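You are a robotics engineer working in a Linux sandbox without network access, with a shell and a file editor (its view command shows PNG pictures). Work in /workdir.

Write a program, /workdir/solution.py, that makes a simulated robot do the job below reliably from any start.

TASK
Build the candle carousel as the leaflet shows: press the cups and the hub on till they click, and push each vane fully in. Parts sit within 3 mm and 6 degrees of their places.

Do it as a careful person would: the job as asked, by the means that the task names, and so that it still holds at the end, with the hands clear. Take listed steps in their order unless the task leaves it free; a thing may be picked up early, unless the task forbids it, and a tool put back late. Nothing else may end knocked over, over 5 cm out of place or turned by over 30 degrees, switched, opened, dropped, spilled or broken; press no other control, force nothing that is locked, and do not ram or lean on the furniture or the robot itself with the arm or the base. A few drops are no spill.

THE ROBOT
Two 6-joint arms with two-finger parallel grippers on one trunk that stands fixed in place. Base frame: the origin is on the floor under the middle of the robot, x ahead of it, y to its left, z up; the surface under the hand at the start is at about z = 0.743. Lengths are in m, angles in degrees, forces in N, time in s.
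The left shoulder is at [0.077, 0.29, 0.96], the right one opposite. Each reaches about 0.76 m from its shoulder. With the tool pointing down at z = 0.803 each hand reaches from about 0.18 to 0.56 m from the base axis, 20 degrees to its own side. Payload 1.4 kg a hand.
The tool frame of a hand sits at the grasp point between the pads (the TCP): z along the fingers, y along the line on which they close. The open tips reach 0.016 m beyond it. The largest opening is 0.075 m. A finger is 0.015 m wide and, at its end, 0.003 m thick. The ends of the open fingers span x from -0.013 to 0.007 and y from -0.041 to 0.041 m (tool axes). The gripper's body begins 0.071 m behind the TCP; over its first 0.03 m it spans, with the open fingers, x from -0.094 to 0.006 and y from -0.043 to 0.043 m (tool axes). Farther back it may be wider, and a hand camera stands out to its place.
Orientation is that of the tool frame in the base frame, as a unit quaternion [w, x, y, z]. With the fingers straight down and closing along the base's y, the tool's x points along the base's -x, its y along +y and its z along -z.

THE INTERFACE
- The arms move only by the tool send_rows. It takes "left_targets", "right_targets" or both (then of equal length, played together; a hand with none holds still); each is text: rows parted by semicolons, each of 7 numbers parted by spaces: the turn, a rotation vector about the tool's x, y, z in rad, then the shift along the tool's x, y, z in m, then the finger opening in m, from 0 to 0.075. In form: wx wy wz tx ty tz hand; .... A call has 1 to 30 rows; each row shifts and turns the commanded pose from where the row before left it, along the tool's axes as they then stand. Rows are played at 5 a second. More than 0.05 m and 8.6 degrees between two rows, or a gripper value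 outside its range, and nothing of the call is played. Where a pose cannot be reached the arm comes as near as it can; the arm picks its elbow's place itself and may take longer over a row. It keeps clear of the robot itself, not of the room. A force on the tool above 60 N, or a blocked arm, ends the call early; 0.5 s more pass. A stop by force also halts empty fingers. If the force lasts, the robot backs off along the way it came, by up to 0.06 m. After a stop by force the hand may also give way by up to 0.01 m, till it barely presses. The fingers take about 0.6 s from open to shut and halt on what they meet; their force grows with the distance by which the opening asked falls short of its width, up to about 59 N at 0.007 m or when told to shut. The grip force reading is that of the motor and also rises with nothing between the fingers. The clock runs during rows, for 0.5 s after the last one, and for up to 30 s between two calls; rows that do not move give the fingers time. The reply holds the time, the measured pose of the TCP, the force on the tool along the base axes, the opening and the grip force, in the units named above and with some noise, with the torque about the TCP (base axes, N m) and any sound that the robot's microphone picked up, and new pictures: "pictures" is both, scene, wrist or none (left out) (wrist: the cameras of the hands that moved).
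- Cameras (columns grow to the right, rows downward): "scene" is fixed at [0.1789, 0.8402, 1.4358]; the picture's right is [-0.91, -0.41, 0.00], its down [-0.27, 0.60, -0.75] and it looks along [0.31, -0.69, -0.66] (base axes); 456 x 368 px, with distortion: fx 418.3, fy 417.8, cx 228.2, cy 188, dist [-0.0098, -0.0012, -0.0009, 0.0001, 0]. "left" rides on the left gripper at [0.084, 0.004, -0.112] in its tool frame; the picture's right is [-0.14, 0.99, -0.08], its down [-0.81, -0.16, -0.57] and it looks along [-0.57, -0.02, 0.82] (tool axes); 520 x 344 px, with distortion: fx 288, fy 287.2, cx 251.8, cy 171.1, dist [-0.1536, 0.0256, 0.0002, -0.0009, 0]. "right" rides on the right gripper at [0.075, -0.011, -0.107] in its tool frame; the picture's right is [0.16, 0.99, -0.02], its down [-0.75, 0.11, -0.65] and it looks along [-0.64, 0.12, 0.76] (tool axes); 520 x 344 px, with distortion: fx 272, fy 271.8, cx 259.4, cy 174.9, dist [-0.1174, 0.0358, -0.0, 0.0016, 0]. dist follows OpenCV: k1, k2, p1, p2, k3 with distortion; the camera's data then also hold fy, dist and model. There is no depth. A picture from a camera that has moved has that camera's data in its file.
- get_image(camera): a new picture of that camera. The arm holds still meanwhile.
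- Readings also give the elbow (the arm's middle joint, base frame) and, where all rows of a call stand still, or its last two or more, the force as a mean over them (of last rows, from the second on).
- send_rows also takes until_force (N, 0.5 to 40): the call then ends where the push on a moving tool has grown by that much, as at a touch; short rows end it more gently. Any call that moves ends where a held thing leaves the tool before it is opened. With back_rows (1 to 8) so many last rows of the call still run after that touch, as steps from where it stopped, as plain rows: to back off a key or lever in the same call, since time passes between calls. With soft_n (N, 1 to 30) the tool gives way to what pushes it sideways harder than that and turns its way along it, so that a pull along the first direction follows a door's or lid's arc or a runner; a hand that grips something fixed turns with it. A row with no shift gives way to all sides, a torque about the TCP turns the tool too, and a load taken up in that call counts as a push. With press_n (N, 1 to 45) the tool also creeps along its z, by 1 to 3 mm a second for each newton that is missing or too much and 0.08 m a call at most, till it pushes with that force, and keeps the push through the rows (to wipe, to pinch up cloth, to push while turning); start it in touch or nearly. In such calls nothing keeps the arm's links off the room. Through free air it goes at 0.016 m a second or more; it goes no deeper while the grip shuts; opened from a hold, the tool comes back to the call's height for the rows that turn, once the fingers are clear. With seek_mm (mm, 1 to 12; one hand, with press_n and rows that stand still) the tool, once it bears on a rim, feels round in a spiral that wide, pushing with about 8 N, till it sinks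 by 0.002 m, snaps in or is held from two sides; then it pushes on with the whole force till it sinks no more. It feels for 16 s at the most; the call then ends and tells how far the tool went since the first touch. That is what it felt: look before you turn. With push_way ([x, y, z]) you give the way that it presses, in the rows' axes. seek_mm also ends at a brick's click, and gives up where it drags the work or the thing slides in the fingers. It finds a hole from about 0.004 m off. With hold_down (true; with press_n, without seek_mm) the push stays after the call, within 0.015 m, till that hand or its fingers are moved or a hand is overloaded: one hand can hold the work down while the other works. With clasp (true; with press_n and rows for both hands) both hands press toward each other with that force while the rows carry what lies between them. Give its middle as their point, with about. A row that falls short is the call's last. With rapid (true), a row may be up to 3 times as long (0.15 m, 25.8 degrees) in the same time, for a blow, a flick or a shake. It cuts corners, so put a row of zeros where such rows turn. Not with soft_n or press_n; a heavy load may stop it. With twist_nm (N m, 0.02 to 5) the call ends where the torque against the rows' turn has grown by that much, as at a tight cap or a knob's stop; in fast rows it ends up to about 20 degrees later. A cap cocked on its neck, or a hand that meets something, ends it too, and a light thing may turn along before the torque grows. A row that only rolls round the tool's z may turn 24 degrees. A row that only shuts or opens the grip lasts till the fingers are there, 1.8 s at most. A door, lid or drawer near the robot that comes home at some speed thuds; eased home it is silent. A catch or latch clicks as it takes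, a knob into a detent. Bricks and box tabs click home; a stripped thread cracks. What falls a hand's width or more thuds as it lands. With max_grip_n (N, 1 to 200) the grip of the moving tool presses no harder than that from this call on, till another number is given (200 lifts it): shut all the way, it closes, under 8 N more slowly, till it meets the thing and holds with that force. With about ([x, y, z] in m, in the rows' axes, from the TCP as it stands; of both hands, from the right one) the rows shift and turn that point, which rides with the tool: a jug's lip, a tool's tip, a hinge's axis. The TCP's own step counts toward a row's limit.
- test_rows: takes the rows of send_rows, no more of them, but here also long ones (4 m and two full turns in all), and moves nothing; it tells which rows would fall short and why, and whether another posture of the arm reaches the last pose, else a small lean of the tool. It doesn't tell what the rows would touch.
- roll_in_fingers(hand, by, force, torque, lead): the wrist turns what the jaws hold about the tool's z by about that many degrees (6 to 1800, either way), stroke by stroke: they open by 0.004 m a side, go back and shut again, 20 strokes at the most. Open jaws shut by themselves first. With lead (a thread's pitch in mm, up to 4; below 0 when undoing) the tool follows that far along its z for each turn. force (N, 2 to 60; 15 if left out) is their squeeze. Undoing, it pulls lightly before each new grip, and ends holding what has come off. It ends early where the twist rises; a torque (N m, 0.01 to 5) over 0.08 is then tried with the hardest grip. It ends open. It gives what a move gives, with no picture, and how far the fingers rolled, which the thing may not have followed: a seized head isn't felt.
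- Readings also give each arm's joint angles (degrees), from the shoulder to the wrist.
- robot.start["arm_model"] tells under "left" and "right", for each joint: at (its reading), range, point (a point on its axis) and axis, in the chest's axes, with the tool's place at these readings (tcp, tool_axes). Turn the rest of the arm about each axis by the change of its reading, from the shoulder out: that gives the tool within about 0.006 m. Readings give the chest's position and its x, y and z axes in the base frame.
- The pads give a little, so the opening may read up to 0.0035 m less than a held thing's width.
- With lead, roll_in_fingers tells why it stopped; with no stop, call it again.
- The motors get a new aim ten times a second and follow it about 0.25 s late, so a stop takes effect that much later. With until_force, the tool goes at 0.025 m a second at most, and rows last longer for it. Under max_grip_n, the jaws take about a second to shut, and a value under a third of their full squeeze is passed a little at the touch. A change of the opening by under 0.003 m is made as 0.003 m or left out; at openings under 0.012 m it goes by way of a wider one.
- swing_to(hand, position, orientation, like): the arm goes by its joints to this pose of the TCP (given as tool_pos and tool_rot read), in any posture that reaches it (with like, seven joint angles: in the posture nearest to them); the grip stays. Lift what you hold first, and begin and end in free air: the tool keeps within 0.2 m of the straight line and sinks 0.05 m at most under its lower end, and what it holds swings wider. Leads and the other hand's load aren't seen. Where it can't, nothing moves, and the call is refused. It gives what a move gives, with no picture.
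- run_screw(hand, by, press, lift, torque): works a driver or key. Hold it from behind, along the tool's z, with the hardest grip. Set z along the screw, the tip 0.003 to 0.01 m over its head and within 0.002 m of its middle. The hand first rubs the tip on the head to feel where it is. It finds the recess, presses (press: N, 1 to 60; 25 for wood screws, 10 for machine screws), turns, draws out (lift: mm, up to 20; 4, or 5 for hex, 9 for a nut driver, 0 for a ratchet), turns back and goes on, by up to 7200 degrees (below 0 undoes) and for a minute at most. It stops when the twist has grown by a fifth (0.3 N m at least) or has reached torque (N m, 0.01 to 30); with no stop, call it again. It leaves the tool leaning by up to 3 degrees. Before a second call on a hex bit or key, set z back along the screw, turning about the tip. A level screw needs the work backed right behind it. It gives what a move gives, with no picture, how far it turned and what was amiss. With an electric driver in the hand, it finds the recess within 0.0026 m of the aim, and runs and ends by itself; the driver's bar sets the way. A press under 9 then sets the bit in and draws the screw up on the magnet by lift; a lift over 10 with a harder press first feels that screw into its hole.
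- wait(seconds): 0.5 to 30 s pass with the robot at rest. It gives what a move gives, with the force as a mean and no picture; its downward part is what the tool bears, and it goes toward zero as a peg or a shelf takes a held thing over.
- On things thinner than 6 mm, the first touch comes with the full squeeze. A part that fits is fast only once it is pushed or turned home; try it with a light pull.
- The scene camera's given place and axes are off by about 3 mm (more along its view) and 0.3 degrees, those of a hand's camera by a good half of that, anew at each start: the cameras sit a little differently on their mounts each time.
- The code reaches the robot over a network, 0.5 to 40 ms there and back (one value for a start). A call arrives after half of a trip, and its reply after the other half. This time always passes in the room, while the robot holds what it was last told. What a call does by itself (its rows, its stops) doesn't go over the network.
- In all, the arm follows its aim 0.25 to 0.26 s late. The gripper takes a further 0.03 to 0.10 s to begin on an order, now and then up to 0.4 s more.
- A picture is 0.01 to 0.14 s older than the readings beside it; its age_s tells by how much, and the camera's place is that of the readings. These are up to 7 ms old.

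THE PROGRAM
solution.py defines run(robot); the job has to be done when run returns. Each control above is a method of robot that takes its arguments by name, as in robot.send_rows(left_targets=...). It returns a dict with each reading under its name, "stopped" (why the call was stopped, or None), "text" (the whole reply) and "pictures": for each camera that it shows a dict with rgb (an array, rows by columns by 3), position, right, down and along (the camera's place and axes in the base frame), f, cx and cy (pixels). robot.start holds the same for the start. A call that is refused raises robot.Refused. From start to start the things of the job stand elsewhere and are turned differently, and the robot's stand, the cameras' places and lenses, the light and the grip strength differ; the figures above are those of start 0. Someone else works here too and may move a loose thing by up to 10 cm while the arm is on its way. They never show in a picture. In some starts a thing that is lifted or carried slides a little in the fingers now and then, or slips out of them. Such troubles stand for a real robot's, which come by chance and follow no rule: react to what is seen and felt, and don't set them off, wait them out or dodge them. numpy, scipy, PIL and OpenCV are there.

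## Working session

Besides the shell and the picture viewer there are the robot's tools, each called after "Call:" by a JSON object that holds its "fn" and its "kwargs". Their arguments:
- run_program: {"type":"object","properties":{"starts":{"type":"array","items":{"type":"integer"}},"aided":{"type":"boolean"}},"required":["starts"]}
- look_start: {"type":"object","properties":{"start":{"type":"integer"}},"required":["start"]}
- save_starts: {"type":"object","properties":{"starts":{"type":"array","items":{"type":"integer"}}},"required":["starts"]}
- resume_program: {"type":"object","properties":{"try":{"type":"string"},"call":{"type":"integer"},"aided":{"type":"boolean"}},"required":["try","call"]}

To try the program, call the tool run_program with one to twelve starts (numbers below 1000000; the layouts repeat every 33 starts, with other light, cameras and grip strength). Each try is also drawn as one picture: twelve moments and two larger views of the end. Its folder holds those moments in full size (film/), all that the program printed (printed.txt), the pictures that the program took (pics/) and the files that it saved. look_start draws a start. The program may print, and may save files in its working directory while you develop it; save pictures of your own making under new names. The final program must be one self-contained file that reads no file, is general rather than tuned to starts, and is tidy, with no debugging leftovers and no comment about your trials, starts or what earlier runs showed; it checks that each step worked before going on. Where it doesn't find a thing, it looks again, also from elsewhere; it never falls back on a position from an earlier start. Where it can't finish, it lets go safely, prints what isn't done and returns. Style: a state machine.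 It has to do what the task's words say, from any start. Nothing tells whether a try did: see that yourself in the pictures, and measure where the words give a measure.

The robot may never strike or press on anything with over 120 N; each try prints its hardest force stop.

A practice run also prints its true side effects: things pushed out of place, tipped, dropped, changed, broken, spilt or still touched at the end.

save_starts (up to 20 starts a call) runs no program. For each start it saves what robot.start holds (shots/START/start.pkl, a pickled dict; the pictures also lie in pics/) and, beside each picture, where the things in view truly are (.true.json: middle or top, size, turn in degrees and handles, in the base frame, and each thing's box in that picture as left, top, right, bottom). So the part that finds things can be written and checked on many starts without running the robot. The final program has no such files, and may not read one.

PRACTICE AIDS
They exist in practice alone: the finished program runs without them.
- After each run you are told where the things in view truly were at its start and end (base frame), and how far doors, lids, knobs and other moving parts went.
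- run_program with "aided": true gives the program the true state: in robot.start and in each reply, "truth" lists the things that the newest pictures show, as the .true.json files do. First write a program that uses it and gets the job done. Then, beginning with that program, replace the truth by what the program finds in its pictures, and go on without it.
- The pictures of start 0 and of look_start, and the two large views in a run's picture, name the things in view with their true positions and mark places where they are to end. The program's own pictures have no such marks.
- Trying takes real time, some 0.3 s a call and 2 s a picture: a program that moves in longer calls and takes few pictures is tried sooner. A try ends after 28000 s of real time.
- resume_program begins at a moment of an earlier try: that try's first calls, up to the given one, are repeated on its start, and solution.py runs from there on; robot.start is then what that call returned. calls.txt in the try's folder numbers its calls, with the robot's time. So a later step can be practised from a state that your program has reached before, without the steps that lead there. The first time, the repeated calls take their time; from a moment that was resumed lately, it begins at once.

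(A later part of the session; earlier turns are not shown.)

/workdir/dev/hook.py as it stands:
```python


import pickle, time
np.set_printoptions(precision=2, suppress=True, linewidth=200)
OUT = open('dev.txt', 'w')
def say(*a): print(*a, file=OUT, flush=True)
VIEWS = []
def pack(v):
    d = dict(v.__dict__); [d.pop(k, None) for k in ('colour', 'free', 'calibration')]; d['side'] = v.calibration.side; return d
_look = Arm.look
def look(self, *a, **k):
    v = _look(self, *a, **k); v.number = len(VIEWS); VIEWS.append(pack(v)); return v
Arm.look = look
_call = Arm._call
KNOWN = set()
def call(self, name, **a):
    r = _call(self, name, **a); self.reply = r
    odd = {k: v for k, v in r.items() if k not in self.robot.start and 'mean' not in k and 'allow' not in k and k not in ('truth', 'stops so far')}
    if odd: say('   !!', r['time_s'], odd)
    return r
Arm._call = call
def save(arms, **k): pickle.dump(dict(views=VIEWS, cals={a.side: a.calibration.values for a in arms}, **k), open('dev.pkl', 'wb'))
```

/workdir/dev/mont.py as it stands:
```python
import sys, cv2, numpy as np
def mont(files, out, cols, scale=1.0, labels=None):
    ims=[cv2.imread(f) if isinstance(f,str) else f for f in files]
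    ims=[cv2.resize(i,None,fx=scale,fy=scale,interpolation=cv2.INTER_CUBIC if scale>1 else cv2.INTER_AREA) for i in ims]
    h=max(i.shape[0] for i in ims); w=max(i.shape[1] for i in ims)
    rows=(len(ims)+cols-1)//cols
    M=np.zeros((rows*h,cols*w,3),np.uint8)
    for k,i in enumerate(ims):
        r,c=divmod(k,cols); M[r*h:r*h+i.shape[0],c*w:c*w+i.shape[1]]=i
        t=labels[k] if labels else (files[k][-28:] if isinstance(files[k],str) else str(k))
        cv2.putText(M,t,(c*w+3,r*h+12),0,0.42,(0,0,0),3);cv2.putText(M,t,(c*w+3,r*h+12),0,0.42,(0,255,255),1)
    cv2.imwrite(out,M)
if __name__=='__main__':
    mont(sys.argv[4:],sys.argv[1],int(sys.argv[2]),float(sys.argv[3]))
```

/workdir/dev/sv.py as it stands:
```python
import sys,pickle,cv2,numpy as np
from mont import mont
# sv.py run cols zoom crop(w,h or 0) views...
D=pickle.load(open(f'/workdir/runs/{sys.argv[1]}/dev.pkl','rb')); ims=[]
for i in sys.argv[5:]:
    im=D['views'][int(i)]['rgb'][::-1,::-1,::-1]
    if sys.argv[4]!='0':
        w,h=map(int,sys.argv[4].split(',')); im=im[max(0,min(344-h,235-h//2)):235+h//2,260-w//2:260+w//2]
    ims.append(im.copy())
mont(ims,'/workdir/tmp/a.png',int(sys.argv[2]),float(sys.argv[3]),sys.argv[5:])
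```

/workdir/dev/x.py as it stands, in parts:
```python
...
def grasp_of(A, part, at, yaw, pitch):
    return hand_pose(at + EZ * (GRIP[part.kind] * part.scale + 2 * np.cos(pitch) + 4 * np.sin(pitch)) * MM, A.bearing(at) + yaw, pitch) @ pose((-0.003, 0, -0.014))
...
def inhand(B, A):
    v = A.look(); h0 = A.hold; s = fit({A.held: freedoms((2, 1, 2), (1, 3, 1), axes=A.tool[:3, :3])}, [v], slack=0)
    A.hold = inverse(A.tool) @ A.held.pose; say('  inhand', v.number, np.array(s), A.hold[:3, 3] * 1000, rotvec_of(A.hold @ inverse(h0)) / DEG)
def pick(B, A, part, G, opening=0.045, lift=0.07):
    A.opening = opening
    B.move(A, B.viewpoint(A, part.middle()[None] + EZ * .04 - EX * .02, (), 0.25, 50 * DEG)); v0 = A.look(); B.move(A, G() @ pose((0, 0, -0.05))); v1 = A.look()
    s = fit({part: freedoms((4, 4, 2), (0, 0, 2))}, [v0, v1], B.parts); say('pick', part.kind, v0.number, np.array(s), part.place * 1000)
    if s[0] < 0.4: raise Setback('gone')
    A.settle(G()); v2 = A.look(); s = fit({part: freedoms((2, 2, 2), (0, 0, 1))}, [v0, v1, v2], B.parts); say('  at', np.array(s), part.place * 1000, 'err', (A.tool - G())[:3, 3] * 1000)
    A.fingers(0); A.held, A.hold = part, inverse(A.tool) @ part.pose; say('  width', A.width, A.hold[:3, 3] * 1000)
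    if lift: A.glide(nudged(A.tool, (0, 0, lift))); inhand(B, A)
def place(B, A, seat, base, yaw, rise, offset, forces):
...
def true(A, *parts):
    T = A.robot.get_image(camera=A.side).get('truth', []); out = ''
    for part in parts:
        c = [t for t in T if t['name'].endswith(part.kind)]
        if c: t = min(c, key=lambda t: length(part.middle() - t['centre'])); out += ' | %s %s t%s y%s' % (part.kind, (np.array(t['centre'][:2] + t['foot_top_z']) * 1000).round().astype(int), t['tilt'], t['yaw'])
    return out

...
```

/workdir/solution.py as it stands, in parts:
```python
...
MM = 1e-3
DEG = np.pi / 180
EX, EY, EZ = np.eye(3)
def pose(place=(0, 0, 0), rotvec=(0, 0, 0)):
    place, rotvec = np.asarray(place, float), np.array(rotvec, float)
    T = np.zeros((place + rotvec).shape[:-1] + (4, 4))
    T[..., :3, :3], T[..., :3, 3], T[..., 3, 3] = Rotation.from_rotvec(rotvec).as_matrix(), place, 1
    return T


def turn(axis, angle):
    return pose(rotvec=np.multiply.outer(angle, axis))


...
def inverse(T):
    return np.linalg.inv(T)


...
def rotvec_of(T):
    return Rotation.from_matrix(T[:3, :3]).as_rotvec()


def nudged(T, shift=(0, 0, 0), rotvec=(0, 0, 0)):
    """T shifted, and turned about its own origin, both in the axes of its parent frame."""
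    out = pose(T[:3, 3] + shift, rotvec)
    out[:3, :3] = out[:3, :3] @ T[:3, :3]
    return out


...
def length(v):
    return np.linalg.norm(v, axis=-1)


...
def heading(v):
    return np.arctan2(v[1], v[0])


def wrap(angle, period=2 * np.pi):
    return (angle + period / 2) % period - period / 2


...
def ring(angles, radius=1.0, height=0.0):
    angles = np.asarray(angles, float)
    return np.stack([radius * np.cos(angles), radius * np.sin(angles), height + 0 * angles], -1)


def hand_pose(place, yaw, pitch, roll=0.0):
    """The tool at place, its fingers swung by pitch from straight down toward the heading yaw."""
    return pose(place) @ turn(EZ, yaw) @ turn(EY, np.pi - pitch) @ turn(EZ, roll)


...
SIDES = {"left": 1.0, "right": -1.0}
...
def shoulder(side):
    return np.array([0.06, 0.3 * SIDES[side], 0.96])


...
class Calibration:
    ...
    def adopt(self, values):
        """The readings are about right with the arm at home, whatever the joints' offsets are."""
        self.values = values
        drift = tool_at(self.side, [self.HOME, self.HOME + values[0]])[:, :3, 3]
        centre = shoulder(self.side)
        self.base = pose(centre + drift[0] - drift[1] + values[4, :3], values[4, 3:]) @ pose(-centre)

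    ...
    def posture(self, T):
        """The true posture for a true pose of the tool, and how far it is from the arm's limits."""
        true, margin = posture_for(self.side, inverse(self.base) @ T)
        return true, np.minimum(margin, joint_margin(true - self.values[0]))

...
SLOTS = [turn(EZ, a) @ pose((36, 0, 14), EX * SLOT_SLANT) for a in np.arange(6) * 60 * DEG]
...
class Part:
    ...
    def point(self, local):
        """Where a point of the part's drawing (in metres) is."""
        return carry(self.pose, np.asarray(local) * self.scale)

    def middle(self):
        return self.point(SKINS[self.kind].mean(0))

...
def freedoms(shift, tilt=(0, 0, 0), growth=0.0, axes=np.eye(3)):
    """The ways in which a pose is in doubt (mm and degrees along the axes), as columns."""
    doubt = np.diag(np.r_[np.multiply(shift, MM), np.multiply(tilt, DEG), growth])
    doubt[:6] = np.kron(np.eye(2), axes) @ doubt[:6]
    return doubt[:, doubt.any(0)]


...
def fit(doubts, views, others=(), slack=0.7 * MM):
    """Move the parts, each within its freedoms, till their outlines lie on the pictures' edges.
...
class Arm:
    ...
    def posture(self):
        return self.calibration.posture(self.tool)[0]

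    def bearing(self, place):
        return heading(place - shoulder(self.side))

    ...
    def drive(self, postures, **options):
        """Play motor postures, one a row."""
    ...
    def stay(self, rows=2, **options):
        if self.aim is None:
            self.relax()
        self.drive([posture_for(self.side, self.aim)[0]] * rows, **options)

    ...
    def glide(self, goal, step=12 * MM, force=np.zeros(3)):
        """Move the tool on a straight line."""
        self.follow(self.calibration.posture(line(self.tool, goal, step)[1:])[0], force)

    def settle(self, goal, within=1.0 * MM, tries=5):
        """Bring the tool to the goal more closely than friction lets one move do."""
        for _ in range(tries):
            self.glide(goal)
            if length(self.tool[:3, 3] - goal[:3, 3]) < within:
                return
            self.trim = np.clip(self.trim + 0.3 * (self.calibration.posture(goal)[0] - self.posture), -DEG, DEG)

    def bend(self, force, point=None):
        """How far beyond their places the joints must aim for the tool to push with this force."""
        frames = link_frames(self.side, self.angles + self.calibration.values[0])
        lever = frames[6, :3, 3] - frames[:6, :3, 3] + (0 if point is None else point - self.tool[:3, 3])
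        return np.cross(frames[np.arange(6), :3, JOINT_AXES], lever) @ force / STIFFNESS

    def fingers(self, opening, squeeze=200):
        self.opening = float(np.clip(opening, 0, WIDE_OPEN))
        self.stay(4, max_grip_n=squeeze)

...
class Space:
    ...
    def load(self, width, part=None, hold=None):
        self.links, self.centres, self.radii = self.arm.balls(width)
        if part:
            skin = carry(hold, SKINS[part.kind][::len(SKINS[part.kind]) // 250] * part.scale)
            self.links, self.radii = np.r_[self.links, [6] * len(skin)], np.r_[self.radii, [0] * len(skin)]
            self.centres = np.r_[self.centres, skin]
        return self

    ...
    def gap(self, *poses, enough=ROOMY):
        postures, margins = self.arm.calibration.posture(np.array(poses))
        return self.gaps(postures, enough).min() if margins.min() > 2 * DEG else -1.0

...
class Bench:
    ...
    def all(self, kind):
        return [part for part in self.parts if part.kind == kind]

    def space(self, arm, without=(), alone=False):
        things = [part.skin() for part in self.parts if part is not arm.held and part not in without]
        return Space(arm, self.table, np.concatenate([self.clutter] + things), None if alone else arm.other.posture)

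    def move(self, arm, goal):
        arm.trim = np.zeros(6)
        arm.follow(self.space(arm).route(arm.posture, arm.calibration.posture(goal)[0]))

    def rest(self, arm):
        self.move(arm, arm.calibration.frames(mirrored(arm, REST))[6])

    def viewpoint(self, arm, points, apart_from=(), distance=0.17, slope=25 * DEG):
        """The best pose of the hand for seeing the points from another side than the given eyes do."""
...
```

Call:
{"fn": "run_program", "kwargs": {"starts": [1,0,3], "aided": true}}

```text
start 1: the program ran to its end; ended at 201 s after 192 calls; force stops 0; side effects: none; picture: runs/025_start1/film.png
truly, at the start (base frame, m): carousel foot middle [0.564, 0.049, 0.779], turned -103.0 degrees; carousel spindle middle [0.617, -0.272, 0.845], turned 107.0 degrees; little fir middle [0.466, -0.252, 0.773], turned 120.0 degrees; little fir middle [0.379, 0.331, 0.773], turned -119.0 degrees; little fir middle [0.352, -0.117, 0.773], turned -17.0 degrees; red candle middle [0.345, 0.141, 0.776], turned -171.0 degrees; red candle middle [0.314, 0.33, 0.776], turned 81.0 degrees; red candle middle [0.375, -0.174, 0.776], turned -74.0 degrees; red candle middle [0.439, -0.363, 0.776], turned -116.0 degrees; fan vane middle [0.49, 0.389, 0.758], turned -87.0 degrees; fan vane middle [0.557, 0.393, 0.758], turned -87.0 degrees; fan vane middle [0.625, 0.396, 0.758], turned -87.0 degrees; fan vane middle [0.496, 0.266, 0.758], turned -87.0 degrees; fan vane middle [0.563, 0.269, 0.758], turned -87.0 degrees; fan vane middle [0.631, 0.272, 0.758], turned -87.0 degrees; candle cup middle [0.37, -0.072, 0.756], turned -109.0 degrees
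truly, at the end (base frame, m): carousel foot middle [0.455, 0.048, 0.779], turned -109.0 degrees; carousel spindle middle [0.454, 0.048, 0.869], turned 146.0 degrees; little fir middle [0.466, -0.252, 0.773], turned 120.0 degrees; little fir middle [0.379, 0.331, 0.773], turned -119.0 degrees; little fir middle [0.352, -0.117, 0.773], turned -17.0 degrees; red candle middle [0.345, 0.141, 0.776], turned -171.0 degrees; red candle middle [0.314, 0.33, 0.776], turned 81.0 degrees; red candle middle [0.375, -0.174, 0.776], turned -74.0 degrees; red candle middle [0.439, -0.363, 0.776], turned -116.0 degrees; fan vane middle [0.49, 0.389, 0.758], turned -87.0 degrees; fan vane middle [0.557, 0.393, 0.758], turned -87.0 degrees; fan vane middle [0.625, 0.396, 0.758], turned -87.0 degrees; fan vane middle [0.496, 0.266, 0.758], turned -87.0 degrees; fan vane middle [0.563, 0.269, 0.758], turned -87.0 degrees; fan vane middle [0.631, 0.272, 0.758], turned -87.0 degrees; candle cup middle [0.37, -0.072, 0.756], turned -109.0 degrees

start 0: the program ran to its end; ended at 191 s after 179 calls; force stops 0; side effects: none; picture: runs/025_start0/film.png
truly, at the start (base frame, m): carousel foot middle [0.483, 0.079, 0.778], turned -70.0 degrees; carousel spindle middle [0.631, -0.128, 0.84], turned -159.0 degrees; little fir middle [0.321, 0.012, 0.772], turned 152.0 degrees; little fir middle [0.368, -0.139, 0.772], turned -95.0 degrees; little fir middle [0.44, -0.233, 0.772], turned -125.0 degrees; red candle middle [0.299, 0.369, 0.775], turned 165.0 degrees; red candle middle [0.667, 0.072, 0.775], turned 104.0 degrees; red candle middle [0.298, 0.474, 0.775], turned -37.0 degrees; red candle middle [0.322, -0.092, 0.775], turned 118.0 degrees;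 fan vane middle [0.433, 0.466, 0.758], turned -91.0 degrees; fan vane middle [0.499, 0.465, 0.758], turned -91.0 degrees; fan vane middle [0.565, 0.464, 0.758], turned -91.0 degrees; fan vane middle [0.43, 0.332, 0.758], turned -91.0 degrees; fan vane middle [0.497, 0.331, 0.758], turned -91.0 degrees; fan vane middle [0.563, 0.33, 0.758], turned -91.0 degrees; candle cup middle [0.3, 0.134, 0.756], turned 66.0 degrees
truly, at the end (base frame, m): carousel foot middle [0.398, 0.138, 0.778], turned -71.0 degrees; carousel spindle middle [0.422, 0.078, 0.862], turned -131.0 degrees; little fir middle [0.321, 0.012, 0.772], turned 152.0 degrees; little fir middle [0.368, -0.139, 0.772], turned -95.0 degrees; little fir middle [0.44, -0.233, 0.772], turned -125.0 degrees; red candle middle [0.299, 0.369, 0.775], turned 165.0 degrees; red candle middle [0.667, 0.072, 0.775], turned 104.0 degrees; red candle middle [0.298, 0.474, 0.775], turned -37.0 degrees; red candle middle [0.322, -0.092, 0.775], turned 118.0 degrees; fan vane middle [0.433, 0.466, 0.758], turned -91.0 degrees; fan vane middle [0.499, 0.465, 0.758], turned -91.0 degrees; fan vane middle [0.565, 0.464, 0.758], turned -91.0 degrees; fan vane middle [0.43, 0.332, 0.758], turned -91.0 degrees; fan vane middle [0.497, 0.331, 0.758], turned -91.0 degrees; fan vane middle [0.563, 0.33, 0.758], turned -91.0 degrees; candle cup middle [0.276, 0.146, 0.756], turned 101.0 degrees

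start 3: the program ran to its end; ended at 196 s after 197 calls; force stops 0; side effects: none; picture: runs/025_start3/film.png
truly, at the start (base frame, m): carousel foot middle [0.467, -0.024, 0.785], turned -101.0 degrees; carousel spindle middle [0.48, -0.278, 0.854], turned -10.0 degrees; little fir middle [0.305, -0.05, 0.779], turned 60.0 degrees; little fir middle [0.424, 0.41, 0.779], turned 21.0 degrees; little fir middle [0.628, -0.111, 0.779], turned 84.0 degrees; red candle middle [0.365, 0.368, 0.782], turned -97.0 degrees; red candle middle [0.284, -0.151, 0.782], turned 40.0 degrees; red candle middle [0.343, -0.364, 0.782], turned -18.0 degrees; red candle middle [0.273, 0.055, 0.782], turned -17.0 degrees; fan vane middle [0.475, 0.307, 0.762], turned -90.0 degrees; fan vane middle [0.54, 0.306, 0.762], turned -90.0 degrees; fan vane middle [0.606, 0.306, 0.762], turned -90.0 degrees; fan vane middle [0.474, 0.173, 0.762], turned -90.0 degrees; fan vane middle [0.539, 0.173, 0.762], turned -90.0 degrees; fan vane middle [0.605, 0.172, 0.762], turned -90.0 degrees; candle cup middle [0.338, -0.427, 0.761], turned 179.0 degrees
truly, at the end (base frame, m): carousel foot middle [0.451, -0.009, 0.785], turned -99.0 degrees; carousel spindle middle [0.451, -0.009, 0.879], turned 24.0 degrees; little fir middle [0.305, -0.05, 0.779], turned 60.0 degrees; little fir middle [0.628, -0.111, 0.779], turned 84.0 degrees; red candle middle [0.284, -0.151, 0.782], turned 40.0 degrees; red candle middle [0.343, -0.364, 0.782], turned -18.0 degrees; red candle middle [0.273, 0.055, 0.782], turned -17.0 degrees; fan vane middle [0.539, 0.173, 0.762], turned -90.0 degrees; fan vane middle [0.605, 0.172, 0.762], turned -90.0 degrees; candle cup middle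 [0.338, -0.427, 0.761], turned 179.0 degrees; candle cup middle [0.264, -0.498, 0.761], turned 126.0 degrees; candle cup middle [0.392, -0.389, 0.761], turned -26.0 degrees; candle cup middle [0.297, -0.258, 0.761], turned 174.0 degrees; fan hub middle [0.451, -0.009, 0.998], turned 53.0 degrees; ribbed rest middle [0.54, 0.24, 0.753], turned -90.0 degrees; soap middle [0.427, -0.649, 0.769], turned 31.0 degrees
```

```bash
cd /workdir && for s in 1 0 3; do cat runs/025_start$s/dev.txt | cut -c1-200; echo; done
```

```text
drag to 0.4500000000000001 0.05000000000000021 [np.float64(0.46324939287601874), np.float64(0.5240229002629563)]
pick foot 0 [0.77] [563.4   52.28 741.24]
  at [0.79] [563.12  52.49 741.24] err [ 1.   -0.2   0.17]
  width 0.0056 [23.39  0.65 41.47]
[ 5.4 -0.8 -0.5]
[0.45 0.05 0.74]  | foot [454  48 742 817] t0 y-109.0
[np.float64(0.7291574661151943)] [0.45 0.05 0.74]
mount spindle right 12.0 45.0 0.0 0.0 offset (0, 0, 0)
pick spindle 5 [0.87] [ 617.91 -273.83  740.57]
  at [0.88] [ 616.92 -274.09  740.9 ] err [ 1.05  0.44 -0.49]
  width 0.0166 [ 99.1   -0.43 108.17]
  inhand 8 [0.87] [100.21  -0.25 106.64] [-0.   -0.5   0.05]
  hover 10 [0.85 0.84] [-1.97  1.27 58.75] tilt [0.38 0.19]
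  hover 12 [0.85 0.78] [-0.27 -0.7  54.41] tilt [0.21 0.17]
    over [-0.5 -0.3 54.5] F [ 0.2  0.  -0.8]  | spindle [ 455   49  819 1026] t1 y146.0 | foot [455  48 742 816] t0 y-109.0
    down to 44 [-0.2 -0.  49.2] F [1.5 1.3 3.7]  | spindle [ 456   49  814 1021] t0 y146.0 | foot [455  48 742 816] t0 y-109.0
    f 4 (6) [-2.5 -2.6  0.9] F [1.4 1.2 7.4]  | spindle [455  49 765 973] t1 y146.0 | foot [455  48 742 816] t0 y-109.0
    f 8 (0) [-4.  -3.7 -0.3] F [1.  1.  8.7]  | spindle [455  49 765 973] t1 y146.0 | foot [455  48 742 816] t0 y-109.0
    relax [-2.2 -1.9  1.4] F [ 0.8 -0.5 -1.1]  | spindle [455  49 765 973] t1 y146.0 | foot [455  48 742 816] t0 y-109.0
    free [0.87 0.75] 14 [-0.8 -1.1  0.3] F [1.6 1.6 0.1]  | spindle [454  48 766 972] t0 y146.0 | foot [455  48 742 816] t0 y-109.0
mount hub left 7.9 25.0 0.0 0.0 offset (0, 0, 0)
pick hub 16 [0.76] [361.11 241.87 742.17]
  at [0.78] [361.22 242.06 742.14] err [-0.47 -0.38 -0.13]
  width 0.0209 [17.53  0.39 44.97]
  inhand 19 [0.86] [17.69  1.01 45.04] [0.06 0.02 0.02]
  hover 21 [0.89 0.75] [-0.89 -1.91 21.9 ] tilt [-0.24 -0.27]
  hover 23 [0.87 0.76] [-0.36  0.39 17.24] tilt [ 0.09 -0.02]
    over [-0.2  0.2 18.1] F [-2.2  0.5 -1.6]  | spindle [454  48 766 972] t0 y146.0
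    down to 0 [-0.1 -0.2  0.6] F [ 2.5 -1.4  0.5]  | spindle [454  48 766 972] t0 y146.0
    f 5 (0) [-0.3  0.7 -1. ] F [-3.2  1.7  1.8]  | spindle [454  48 766 972] t0 y146.0
    f 10 (0) [-0.4  1.  -1.4] F [-0.3  0.4  8. ]  | spindle [455  48 766 972] t0 y146.0
    f 14 (0) [-0.8  1.6 -2.3] F [-2.8  1.5 10.1]  | spindle [454  48 766 972] t0 y146.0
    f 18 (0) [-1.5  1.9 -3. ] F [ 0.7  0.  16.8]  | spindle [455  48 766 972] t0 y146.0
    f 21 (0) [-2.4  2.2 -3.8] F [-0.8  1.1 18.1]  | spindle [455  48 766 972] t0 y146.0
    f 24 (1) [-3.4  3.  -6.3] F [ 0.1  0.  22.5]  | spindle [455  48 766 972] t0 y146.0
    f 27 (1) [-3.5  2.9 -8.1] F [-2.4  1.6 22.7]  | spindle [454  48 766 972] t0 y146.0
    f 30 (1) [ -4.4   3.6 -11.4] F [-1.6  1.2 25.7]  | spindle [454  48 766 972] t0 y146.0
    f 33 (0) [ -4.7   3.7 -11.9] F [-0.8  0.5 29.3]  | spindle [454  48 766 972] t0 y146.0
    f 36 (0) [ -4.2   3.8 -12.5] F [-1.8  0.8 32.2]  | spindle [454  48 766 972] t0 y146.0
    f 39 (0) [ -4.5   3.3 -12.9] F [-1.6  0.6 34.2]  | spindle [454  48 766 972] t0 y146.0
   !! 185.2 {'heard': 'snap'}
    f 42 (0) [ -5.    4.1 -14.4] F [-5.5  2.8 34.3]  | spindle [455  48 766 972] t0 y146.0
    relax [-0.2 -0.3 -1.2] F [ 5.7 -2.   4.6]  | spindle [455  48 766 972] t0 y146.0
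    free [0.84 0.7 ] 25 [ 0.4  0.6 -0.6] F [-0.6  0.6 -1.1]  | spindle [454  48 766 972] t0 y146.0

drag to 0.4300000000000001 0.09000000000000025 [np.float64(0.42544094772365293), np.float64(0.5375872022286248)]
pick foot 0 [0.73] [482.11  81.1  743.43]
  at [0.74] [482.15  81.17 743.26] err [-0.55  0.67 -0.04]
  width 0.005 [22.18  0.4  40.83]
[ 3.4 -1.9  0.2]
[0.43 0.09 0.74]  | foot [432  89 743 813] t0 y-72.0
[np.float64(0.693880743869292)] [0.43 0.09 0.74]
mount spindle right 12.0 45.0 0.0 0.0 offset (0, 0, 0)
pick spindle 5 [0.86] [ 630.59 -128.09  744.2 ]
  at [0.85] [ 630.44 -128.29  744.83] err [ 0.32  1.04 -0.61]
  width 0.0162 [ 93.03  -0.86 102.97]
  inhand 8 [0.61] [ 98.19  -0.64 104.27] [-0.06 -4.37  0.17]
  hover 10 [0.44 0.16] [-5.69 -5.64 51.28] tilt [2.73 3.13]
  hover 12 [0.45 0.23] [-2.61 -6.08 48.16] tilt [0.39 1.72]
    over [-1.3 -2.1 50.9] F [ 2.1  1.5 -0.5]  | spindle [432  84 790 987] t1 y-129.0 | foot [399 135 743 813] t0 y-71.0
    down to 25 [ 0.3  0.3 28.5] F [1.1 0.3 0.7]  | spindle [432  87 768 965] t1 y-128.0 | foot [398 138 743 813] t0 y-71.0
    f 4 (0) [ 0.5 -1.9 27. ] F [2.4 3.1 6.7]  | spindle [431  87 768 965] t1 y-128.0 | foot [398 138 743 813] t0 y-71.0
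    f 8 (0) [-0.9 -4.8 25.5] F [-0.9 -0.4  8.7]  | spindle [431  86 768 964] t0 y-128.0 | foot [398 138 743 813] t0 y-71.0
    relax [-0.7 -2.7 27.4] F [-0.7 -1.6 -1. ]  | spindle [430  86 767 964] t1 y-128.0 | foot [398 138 743 813] t0 y-71.0
    free [0.79 0.09] 14 [-2.  -1.1 -0.6] F [1.8 1.6 0.7]  | spindle [425  79 760 965] t5 y-128.0 | foot [398 138 743 813] t0 y-71.0
mount hub left 7.9 20.0 0.0 0.0 offset (0, 0, 0)
pick hub 16 [0.91] [317.31 273.84 743.71]
  at [0.89] [317.43 274.16 743.44] err [-0.61  0.68  0.12]
  width 0.0194 [14.58 -0.53 44.2 ]
  inhand 19 [0.89] [14.09  1.14 44.77] [-0.01  0.05  0.08]
  hover 21 [0.87 0.92] [-1.63  2.86 22.4 ] tilt [-0.81  0.7 ]
  hover 23 [0.89 0.91] [ 1.02  0.46 17.95] tilt [-0.05  0.19]
    over [-0.5  0.7 14.6] F [ 0.   0.8 -2.3]  | spindle [425  79 760 965] t5 y-128.0
    down to 7 [ 0.  -0.9 11.3] F [ 0.4 -0.2  0.6]  | spindle [425  79 759 965] t5 y-128.0
    f 5 (1) [-2.5 -0.9  1.4] F [ 3.7 -2.9  7.7]  | spindle [422  78 760 964] t5 y-131.0
    f 10 (0) [-2.6 -0.5 -0.2] F [ 0.  -0.6  8.8]  | spindle [422  78 760 964] t5 y-131.0
    f 14 (0) [-2.8 -0.1 -0.7] F [ 1.  -1.9 13.8]  | spindle [422  78 760 964] t5 y-131.0
    f 18 (0) [-3.3  0.1 -1.2] F [-1.9  0.  14.3]  | spindle [422  78 760 964] t5 y-131.0
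    f 21 (0) [-3.9  0.2 -2.3] F [ 0.  -0.9 18.9]  | spindle [422  78 760 964] t5 y-131.0
   !! 175.8 {'heard': 'snap'}
    f 24 (0) [-5.6  0.1 -3.3] F [-3.4  0.3 19.1]  | spindle [422  78 760 964] t5 y-131.0
    relax [-2.  -1.7  0.5] F [-1.8  1.  -0.1]  | spindle [423  78 760 964] t5 y-131.0
    free [0.77 0.94] 25 [ 0.3 -1.3  2.1] F [-1.9  1.2 -1.7]  | spindle [422  78 760 964] t5 y-131.0

drag to 0.4500000000000001 -0.009999999999999842 [np.float64(0.498196748283246), np.float64(0.48600411520891484)]
pick foot 0 [0.72] [468.73 -27.59 748.77]
  at [0.74] [468.47 -28.03 749.38] err [ 0.47  0.1  -1.24]
  width 0.0056 [24.01  0.41 41.95]
[ 3.3  0.2 -0.3]
[ 0.45 -0.01  0.75]  | foot [452  -9 746 824] t0 y-99.0
[np.float64(0.7846138124856497)] [ 0.45 -0.01  0.75]
mount spindle right 12.0 45.0 0.0 0.0 offset (0, 0, 0)
pick spindle 5 [0.85] [ 482.38 -282.52  748.19]
  at [0.84] [ 480.93 -282.93  749.02] err [ 1.52  0.6  -0.72]
  width 0.0178 [103.29  -0.75 112.69]
  inhand 8 [0.82] [103.47  -1.25 111.03] [ 0.17 -0.16 -0.07]
  hover 10 [0.89 0.84] [-3.51  1.82 56.7 ] tilt [0.8  0.47]
  hover 12 [0.89 0.83] [-3.07 -2.01 54.21] tilt [0.55 0.27]
    over [-2.4 -1.4 55.5] F [ 1.8  1.8 -1.4]  | spindle [ 451  -10  824 1042] t1 y24.0 | foot [452  -9 746 824] t0 y-99.0
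    down to 1 [-0.5 -1.6  1.8] F [ 0.6  0.8 -0.5]  | spindle [453 -10 771 988] t1 y24.0 | foot [452  -9 746 824] t0 y-99.0
    f 4 (0) [-1.1 -3.6  0.8] F [1.6 1.1 2.9]  | spindle [453 -10 770 988] t1 y24.0 | foot [452  -9 746 824] t0 y-99.0
    f 8 (0) [-1.3 -5.2 -0.1] F [0.9 0.9 7.4]  | spindle [453 -10 770 988] t1 y24.0 | foot [452  -9 746 824] t0 y-99.0
    relax [-0.6 -2.7  1.4] F [-2.  -1.6 -1. ]  | spindle [452 -10 770 988] t1 y24.0 | foot [451  -9 746 824] t0 y-99.0
    free [0.89 0.74] 14 [-0.3 -0.6  0.3] F [1.7 1.3 0.5]  | spindle [451  -9 771 987] t0 y24.0 | foot [451  -9 746 824] t0 y-99.0
mount hub right 7.7 35.0 0.0 0.0 offset (0, 0, 0)
pick hub 16 [0.88] [335.23 157.65 747.54]
  at [0.83] [335.16 157.22 748.13] err [-0.08  0.38 -1.32]
  width 0.0218 [22.98 -0.45 42.58]
  inhand 19 [0.82] [23.17 -0.97 41.25] [ 0.51 -0.06  0.05]
  hover 21 [0.84 0.8 ] [-2.75  0.86 17.78] tilt [0.36 0.26]
  hover 23 [0.84 0.84] [-0.67  0.19 15.55] tilt [ 0.26 -0.11]
    over [ 0.3  0.3 18.8] F [2.6 2.2 1.7]  | spindle [451  -9 771 987] t0 y24.0
    down to 1 [ 0.2 -0.   3.8] F [0.9 0.9 0.2]  | spindle [451  -9 771 987] t0 y24.0
    f 5 (1) [-0.3 -0.7 -2.6] F [0.5 0.6 6. ]  | spindle [452  -9 771 987] t0 y24.0
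    f 10 (0) [-0.9 -1.3 -3.7] F [-0.8 -0.7  8.4]  | spindle [452  -9 771 987] t0 y24.0
   !! 181.2 {'heard': 'snap'}
    f 14 (0) [-1.6 -3.2 -6. ] F [ 1.5  1.1 14.4]  | spindle [452 -10 771 987] t0 y24.0
    relax [ 0.9 -0.5 -3.3] F [-0.5 -0.6 -0.2]  | spindle [452  -9 771 987] t0 y24.0
    free [0.85 0.86] 25 [-0.3  0.7 -2.4] F [-0.2  0.  -1.2]  | spindle [451  -9 771 987] t0 y24.0
```

```bash
cd /workdir
cat >> dev/x.py <<'E'
def resume(robot, run):
    S = pickle.load(open(f'/workdir/runs/{run}/dev.pkl', 'rb')); robot.start['pictures'] = {s: robot.get_image(camera=s)['pictures'][s] for s in SIDES}; B = Bench(robot)
    for A in B.arms: A.calibration.adopt(S['cals'][A.side])
    B.parts = [Part(*p) for p in S['parts']]; B.table = B.parts[0].place[2]; B.scale = B.parts[0].scale
    return B
def vane_grasp(v, x, lean, slant=0, depth=9):
    return v.pose @ pose(EX * x * MM * v.scale) @ turn(EX, slant) @ hand_pose((0, 0, 0), np.pi, lean) @ pose((0, 0, -depth * MM))
def slot_pose(hub, i):
    T = SLOTS[i].copy(); T[:3, 3] *= MM * hub.scale; return hub.pose @ T
E
cat > dev/e15.py <<'E'
def run(robot):
    B = resume(robot, '025_start3'); L, R = B.arms; hub = B.all('hub')[0]; sp = B.all('spindle')[0]
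    try:
        v = min(B.all('vane'), key=lambda v: length(v.middle() - shoulder('left')))
        G = lambda: vane_grasp(v, 50, 20 * DEG); say(L.calibration.posture(G())[0] / DEG, B.space(L).load(0.042).gap(G()))
        pick(B, L, v, G, 0.042)
        goal = lambda i, d: slot_pose(hub, i) @ pose(EX * d * MM) @ inverse(L.hold)
        say([(round(B.space(L).gap(goal(i, 30), goal(i, 10)), 3), round(L.calibration.posture(goal(i, -22))[1] / DEG)) for i in range(6)])
        i = min(range(6), key=lambda i: abs(wrap(heading(-slot_pose(hub, i)[:, 0]) - L.bearing(hub.place) - 10 * DEG))); say(i, L.calibration.posture(goal(i, 0))[0] / DEG)
        B.move(L, goal(i, 30)); L.settle(goal(i, 10)); v0 = L.look()
        B.move(R, B.viewpoint(R, slot_pose(hub, i)[:3, 3] + slot_pose(hub, i)[:3, 0] * 0.006 + ring(range(6), 0.004), [v0.eye]))
        def st(tag):
            D = inverse(slot_pose(hub, i)) @ v.pose; say('  ', tag, (D[:3, 3] * 1000).round(1), (rotvec_of(D) / DEG).round(1), 'F', (L.force @ slot_pose(hub, i)[:3, :3]).round(1), true(R, v, sp))
        for k in range(3):
            vs = [L.look(), R.look()]
            s = fit({v: freedoms((1, 1, 1), (2, 2, 2)), hub: freedoms((2, 2, 2), (0, 0, 2))}, vs, B.parts + B.arms, slack=1.5 * MM); L.hold = inverse(L.tool) @ v.pose
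            st('hover %d %s' % (vs[0].number, np.array(s))); L.settle(goal(i, 4), 0.7 * MM)
        for d in range(2, -34, -2):
            L.glide(goal(i, d)); L.stay(2); st(d)
            if d in (-10, -20, -32): say(L.look().number, R.look().number)
        L.drive([L.angles] * 2); st('relax'); L.glide(goal(i, (inverse(slot_pose(hub, i)) @ v.pose)[0, 3] * 1000 + 3)); st('back')
        L.held = None; L.fingers(0.045); st('open'); L.glide(L.tool @ pose((0, 0, -0.03))); vs = [L.look(), R.look()]
        fit({v: freedoms((4, 4, 2), (2, 2, 2)), hub: freedoms((2, 2, 2), (0, 0, 2))}, vs, B.parts + B.arms, slack=1.5 * MM); st('free')
    except Setback as e: say(e)
    finally: save(B.arms, parts=[(p.kind, p.pose, p.scale) for p in B.parts])
E
cat src/*.py dev/hook.py dev/x.py dev/e15.py > solution.py
```

```text
(no output)
```

Call:
{"fn": "resume_program", "kwargs": {"try": "025_start3", "call": 197, "aided": true}}

```text
start 3: the program ran to its end; ended at 274 s after 127 calls; force stops 0; side effects: none; picture: runs/026_start3/film.png
truly, at the start (base frame, m): carousel foot middle [0.467, -0.024, 0.785], turned -101.0 degrees; carousel spindle middle [0.48, -0.278, 0.854], turned -10.0 degrees; little fir middle [0.305, -0.05, 0.779], turned 60.0 degrees; little fir middle [0.424, 0.41, 0.779], turned 21.0 degrees; little fir middle [0.628, -0.111, 0.779], turned 84.0 degrees; red candle middle [0.365, 0.368, 0.782], turned -97.0 degrees; red candle middle [0.284, -0.151, 0.782], turned 40.0 degrees; red candle middle [0.343, -0.364, 0.782], turned -18.0 degrees; red candle middle [0.273, 0.055, 0.782], turned -17.0 degrees; fan vane middle [0.475, 0.307, 0.762], turned -90.0 degrees; fan vane middle [0.54, 0.306, 0.762], turned -90.0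 degrees; fan vane middle [0.606, 0.306, 0.762], turned -90.0 degrees; fan vane middle [0.474, 0.173, 0.762], turned -90.0 degrees; fan vane middle [0.539, 0.173, 0.762], turned -90.0 degrees; fan vane middle [0.605, 0.172, 0.762], turned -90.0 degrees; candle cup middle [0.338, -0.427, 0.761], turned 179.0 degrees
truly, at the end (base frame, m): carousel foot middle [0.451, -0.009, 0.785], turned -99.0 degrees; carousel spindle middle [0.451, -0.009, 0.879], turned 24.0 degrees; little fir middle [0.305, -0.05, 0.779], turned 60.0 degrees; little fir middle [0.424, 0.41, 0.779], turned 21.0 degrees; little fir middle [0.628, -0.111, 0.779], turned 84.0 degrees; red candle middle [0.365, 0.368, 0.782], turned -97.0 degrees; red candle middle [0.284, -0.151, 0.782], turned 40.0 degrees; red candle middle [0.343, -0.364, 0.782], turned -18.0 degrees; red candle middle [0.273, 0.055, 0.782], turned -17.0 degrees; fan vane middle [0.382, -0.001, 0.984], turned 173.0 degrees; fan vane middle [0.474, 0.173, 0.762], turned -90.0 degrees; fan vane middle [0.539, 0.173, 0.762], turned -90.0 degrees; fan vane middle [0.605, 0.172, 0.762], turned -90.0 degrees; candle cup middle [0.338, -0.427, 0.761], turned 179.0 degrees; candle cup middle [0.264, -0.498, 0.761], turned 126.0 degrees; candle cup middle [0.392, -0.389, 0.761], turned -26.0 degrees
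```

```bash
cd /workdir && cat runs/026*/dev.txt | cut -c1-200
```

```text
[ -1.33  46.35  -0.13  45.45  19.99 -91.36] 0.004120443406513489
pick vane 0 [0.87] [474.92 361.14 761.49]
  at [0.82] [474.69 361.27 761.88] err [-0.25  0.19 -0.49]
  width 0.03 [-49.65  -0.03  26.79]
  inhand 3 [0.55] [-46.94   0.88  27.44] [ 0.24  2.17 -0.57]
[(-1.0, -93), (-1.0, -81), (-1.0, -25), (np.float64(0.01), 52), (np.float64(0.01), 15), (-1.0, -58)]
3 [-33.13   9.71  11.35  32.61 -18.15 -38.75]
   hover 5 [0.7  0.88] [7.8 0.4 3.3] [-0.2  2.6  0.3] F [-1.1  0.   0.7]  | vane [ 355    3  970 1004] t35 y174.0 | spindle [451  -9 771 987] t0 y24.0
   hover 7 [0.68 0.92] [ 3.5  0.2 -1.2] [ 0.  -0.  -0.3] F [ 0.7 -0.8 -0.6]  | vane [ 359    2  970 1000] t35 y172.0 | spindle [451  -9 771 987] t0 y24.0
   hover 9 [0.64 0.87] [4.1 0.3 0.6] [0.  0.3 0.1] F [ 0.4 -0.2 -0.1]  | vane [ 358    3  972 1002] t35 y172.0 | spindle [451  -9 771 987] t0 y24.0
   2 [ 1.7  0.2 -1.5] [ 0.  -0.1  0. ] F [ 2.1 -1.1 -0.5]  | vane [ 360    2  970 1000] t35 y172.0 | spindle [451  -9 771 987] t0 y24.0
   0 [-0.7  0.1 -0.3] [-0.1 -0.   0.1] F [ 2.2 -0.8 -0.4]  | vane [ 363    2  971 1001] t35 y172.0 | spindle [451  -9 771 987] t0 y24.0
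   -2 [-2.3  0.8 -0.9] [ 0. -0. -0.] F [ 2.2 -0.6 -0.7]  | vane [ 364    1  971 1001] t35 y172.0 | spindle [452 -10 771 987] t0 y24.0
   -4 [-2.8  0.8 -0.7] [-0.1 -0.2  0. ] F [ 2.4 -0.9 -0.5]  | vane [ 364    1  971 1001] t35 y172.0 | spindle [452 -10 771 987] t0 y24.0
   -6 [-3.8  1.  -0.5] [-0.  -0.3  0.1] F [ 1.3 -0.1  0.4]  | vane [ 365    1  971 1002] t35 y172.0 | spindle [452 -10 770 988] t1 y24.0
   -8 [-6.9  0.2 -1.2] [-0.  -0.3  0.1] F [ 2.1 -0.9 -0.6]  | vane [ 368    1  971 1001] t35 y172.0 | spindle [451 -10 771 987] t0 y24.0
   -10 [-9.5 -0.5 -0.9] [-0.1 -0.1  0. ] F [ 1.8 -0.8 -0.4]  | vane [ 371    1  970 1000] t35 y172.0 | spindle [451  -9 771 987] t0 y24.0
11 12
   -12 [-10.8   0.4  -1. ] [-0.1 -0.2  0.1] F [ 2.1 -1.1 -0.7]  | vane [ 373    0  970 1001] t35 y172.0 | spindle [451  -9 771 987] t0 y24.0
   -14 [-12.5  -0.   -1.1] [-0.2 -0.3  0.1] F [ 2.1 -1.1 -0.6]  | vane [ 374    0  971 1001] t35 y172.0 | spindle [451  -9 771 987] t0 y25.0
   -16 [-14.7   0.3  -1.3] [-0.1 -0.2  0.2] F [ 2.1 -0.8 -0.7]  | vane [ 376    0  970 1001] t35 y172.0 | spindle [451 -10 771 987] t0 y25.0
   -18 [-16.3   0.4  -1.2] [-0.1 -0.1  0.2] F [ 2.  -1.2 -0.5]  | vane [ 378   -1  970 1001] t35 y172.0 | spindle [451 -10 771 987] t0 y25.0
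   -20 [-18.6   0.   -1.2] [-0.2 -0.1  0. ] F [ 2.2 -1.  -0.7]  | vane [ 380   -1  970 1001] t35 y172.0 | spindle [451  -9 771 987] t0 y25.0
13 14
   -22 [-20.1   0.3  -1.2] [-0.2  0.   0.1] F [ 1.9 -0.6 -0.2]  | vane [ 382   -1  970 1001] t35 y172.0 | spindle [451 -10 771 987] t0 y25.0
   -24 [-22.6  -0.5  -0.5] [-0.2  0.1  0.1] F [ 2.7 -0.9 -0.4]  | vane [ 384   -1  970 1001] t35 y172.0 | spindle [452  -9 771 987] t0 y25.0
   -26 [-23.5  -0.1  -0.5] [-0.2 -0.   0.2] F [ 2.5 -0.8 -0.3]  | vane [ 385   -1  971 1001] t35 y172.0 | spindle [453  -9 770 988] t1 y25.0
   -28 [-23.7   0.   -0.9] [-0.2 -0.4  0.2] F [ 3.4 -1.  -0.1]  | vane [ 385   -1  971 1001] t35 y172.0 | spindle [453 -10 770 988] t1 y25.0
   -30 [-24.    0.1  -0.9] [-0.3 -1.1  0.2] F [ 2.9 -0.6  0.5]  | vane [ 385   -1  971 1002] t35 y172.0 | spindle [453 -10 770 988] t1 y24.0
   -32 [-24.1  -0.   -1.1] [-0.  -1.3  0.4] F [ 3.  -0.5  0.4]  | vane [ 385   -1  971 1002] t35 y172.0 | spindle [453 -10 770 988] t1 y24.0
15 16
   relax [-23.6   0.   -1.1] [-0.  -1.4  0.4] F [-0.7 -0.1 -0.5]  | vane [ 385   -1  971 1002] t35 y172.0 | spindle [452 -10 770 988] t1 y24.0
   back [-20.   -0.6  -0.3] [-0.2 -0.2  0.1] F [-4.   1.5  0.3]  | vane [ 382    0  970 1001] t35 y173.0 | spindle [451  -9 771 987] t0 y24.0
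   open [-20.   -0.6  -0.3] [-0.2 -0.2  0.1] F [-2.9  0.8  0.5]  | vane [ 382   -1  967 1001] t35 y173.0 | spindle [451  -9 771 987] t0 y24.0
   free [-19.5   0.3  -2.5] [ 0.  -0.5 -1.9] F [ 0.3 -0.5 -0.7]  | vane [ 382   -1  967 1001] t35 y173.0 | spindle [451  -9 771 987] t0 y24.0
```

```bash
cd /workdir && python dev/sv.py 026_start3 3 1.2 0 2 3 9 10 15 16
```

```text
(no output)
```

View /workdir/tmp/a.png

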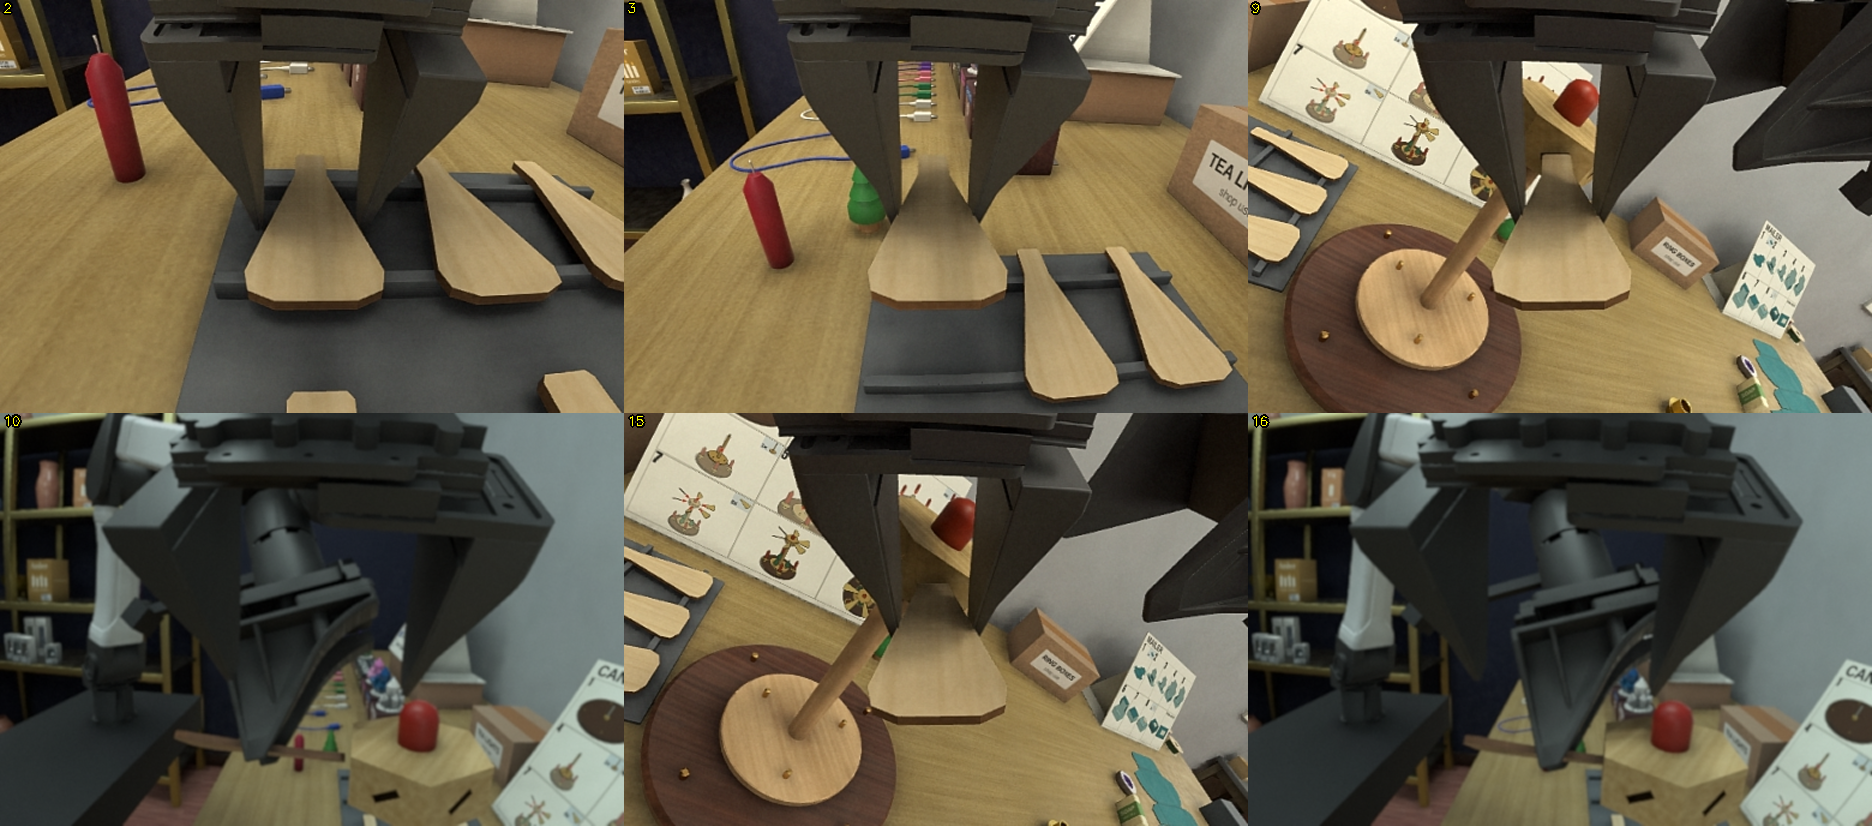

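```bash
cd /workdir && cat runs/026_start3/calls.txt | sed -n '1p;$p'; cat > dev/e16.py <<'E'
def run(robot):
    B = resume(robot, '026_start3'); L, R = B.arms; hub = B.all('hub')[0]; sp = B.all('spindle')[0]
    try:
        v = max(B.all('vane'), key=lambda v: v.place[2]); L.opening = 0.045; i = 3
        def st(tag):
            D = inverse(slot_pose(hub, i)) @ v.pose; say('  ', tag, (D[:3, 3] * 1000).round(1), (rotvec_of(D) / DEG).round(1), 'F', (L.force @ slot_pose(hub, i)[:3, :3]).round(1), 'w', L.width, true(L, v, sp))
        L.glide(L.tool @ pose((0, 0, -0.05))); B.rest(R); B.rest(L); R.fingers(0.04)
        g, G = max(((B.space(R).gap(G, G @ pose((0, 0, -0.04)), enough=0.004) + y * 1e-5, G) for y in (-30, -15, 0, 15, 30, 45, 60, 75, 90) for G in [grasp_of(R, hub, hub.place + EZ * .004, y * DEG, 50 * DEG)]), key=lambda x: x[0]); say(g)
        B.move(R, G @ pose((0, 0, -0.04))); R.settle(G); R.fingers(0); say(R.width)
        L.fingers(0); S = slot_pose(hub, i); P = S[:3, 3] + S[:3, 0] * 0.083
        G = hand_pose(P, heading(-S[:, 0]), 10 * DEG) @ pose((0.012, 0, -0.004))
        B.move(L, nudged(G, S[:3, 0] * 0.02)); L.settle(nudged(G, S[:3, 0] * 0.006))
        for f in (0, 1, 2, 4, 6, 9, 12, 15, 18, 12, 6, 0):
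            if f == 0: a = R.angles
            for k in range(1): R.drive([a + R.bend(S[:3, 0] * (f - 1.5 * (f > 2)))]); L.glide(G, force=-S[:3, 0] * f); L.stay(2)
            st(f)
        L.glide(nudged(G, S[:3, 0] * 0.03)); R.drive([a]); R.fingers(0.04); R.glide(R.tool @ pose((0, 0, -0.04))); st('free'); say(R.look().number); B.rest(R); B.rest(L)
        for slant in (15, 25):
            v = min((v for v in B.all('vane') if v.place[2] < 0.8 and v.place[1] > 0.3), key=lambda v: v.place[0])
            G = lambda: vane_grasp(v, 45, 20 * DEG, -slant * DEG, 8); say(L.calibration.posture(G())[0] / DEG, B.space(L).load(0.036).gap(G()), G()[:3, 2])
            pick(B, L, v, G, 0.036, 0); T = L.tool; say(true(L, v)); L.glide(nudged(T, EZ * 0.04)); say(true(L, v), L.width); L.stay(25); say(true(L, v), L.width); inhand(B, L)
            L.settle(T); L.held = None; L.fingers(0.036); L.glide(L.tool @ pose((0, 0, -0.04))); say(true(L, v))
        G = hand_pose(v.point((0.053, 0, 0.002)), heading(v.pose[:, 1]), 45 * DEG) @ pose((-0.007, 0, -0.016))
        B.move(L, nudged(G, EZ * 0.03)); L.settle(nudged(G, EZ * 0.003)); L.glide(G, force=-EZ * 2)
        for d in (0.02, 0.04, 0.06): L.glide(nudged(G, -v.pose[:3, 1] * d), 0.005, force=-EZ * 2); say('drag', d, L.force, true(L, v))
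        L.look(); L.glide(nudged(L.tool, EZ * 0.04)); say(true(L, v))
    except Setback as e: say(e)
    finally: save(B.arms, parts=[(p.kind, p.pose, p.scale) for p in B.parts])
E
cat src/*.py dev/hook.py dev/x.py dev/e16.py > solution.py
```

```text
1 0.8 s swing_to
324 274.0 s get_image
```

Call:
{"fn": "resume_program", "kwargs": {"try": "026_start3", "call": 324, "aided": true}}

```text
start 3: the program ran to its end; ended at 316 s after 38 calls; force stops 0; side effects: fan hub is still touched; fan vane is still touched; picture: runs/027_start3/film.png
truly, at the start (base frame, m): carousel foot middle [0.467, -0.024, 0.785], turned -101.0 degrees; carousel spindle middle [0.48, -0.278, 0.854], turned -10.0 degrees; little fir middle [0.305, -0.05, 0.779], turned 60.0 degrees; little fir middle [0.424, 0.41, 0.779], turned 21.0 degrees; little fir middle [0.628, -0.111, 0.779], turned 84.0 degrees; red candle middle [0.365, 0.368, 0.782], turned -97.0 degrees; red candle middle [0.284, -0.151, 0.782], turned 40.0 degrees; red candle middle [0.343, -0.364, 0.782], turned -18.0 degrees; red candle middle [0.273, 0.055, 0.782], turned -17.0 degrees; fan vane middle [0.475, 0.307, 0.762], turned -90.0 degrees; fan vane middle [0.54, 0.306, 0.762], turned -90.0 degrees; fan vane middle [0.606, 0.306, 0.762], turned -90.0 degrees; fan vane middle [0.474, 0.173, 0.762], turned -90.0 degrees; fan vane middle [0.539, 0.173, 0.762], turned -90.0 degrees; fan vane middle [0.605, 0.172, 0.762], turned -90.0 degrees; candle cup middle [0.338, -0.427, 0.761], turned 179.0 degrees
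truly, at the end (base frame, m): carousel foot middle [0.452, -0.009, 0.785], turned -99.0 degrees; carousel spindle middle [0.452, -0.01, 0.879], turned 24.0 degrees; little fir middle [0.305, -0.05, 0.779], turned 60.0 degrees; little fir middle [0.628, -0.111, 0.779], turned 84.0 degrees; red candle middle [0.365, 0.368, 0.782], turned -97.0 degrees; red candle middle [0.284, -0.151, 0.782], turned 40.0 degrees; red candle middle [0.343, -0.364, 0.782], turned -18.0 degrees; red candle middle [0.273, 0.055, 0.782], turned -17.0 degrees; fan vane middle [0.383, -0.001, 0.984], turned 173.0 degrees; fan vane middle [0.54, 0.306, 0.762], turned -90.0 degrees; fan vane middle [0.606, 0.306, 0.762], turned -90.0 degrees; fan vane middle [0.474, 0.173, 0.762], turned -90.0 degrees; fan vane middle [0.539, 0.173, 0.762], turned -90.0 degrees; fan vane middle [0.605, 0.172, 0.762], turned -90.0 degrees; candle cup middle [0.338, -0.427, 0.761], turned 179.0 degrees; candle cup middle [0.264, -0.498, 0.761], turned 126.0 degrees
```

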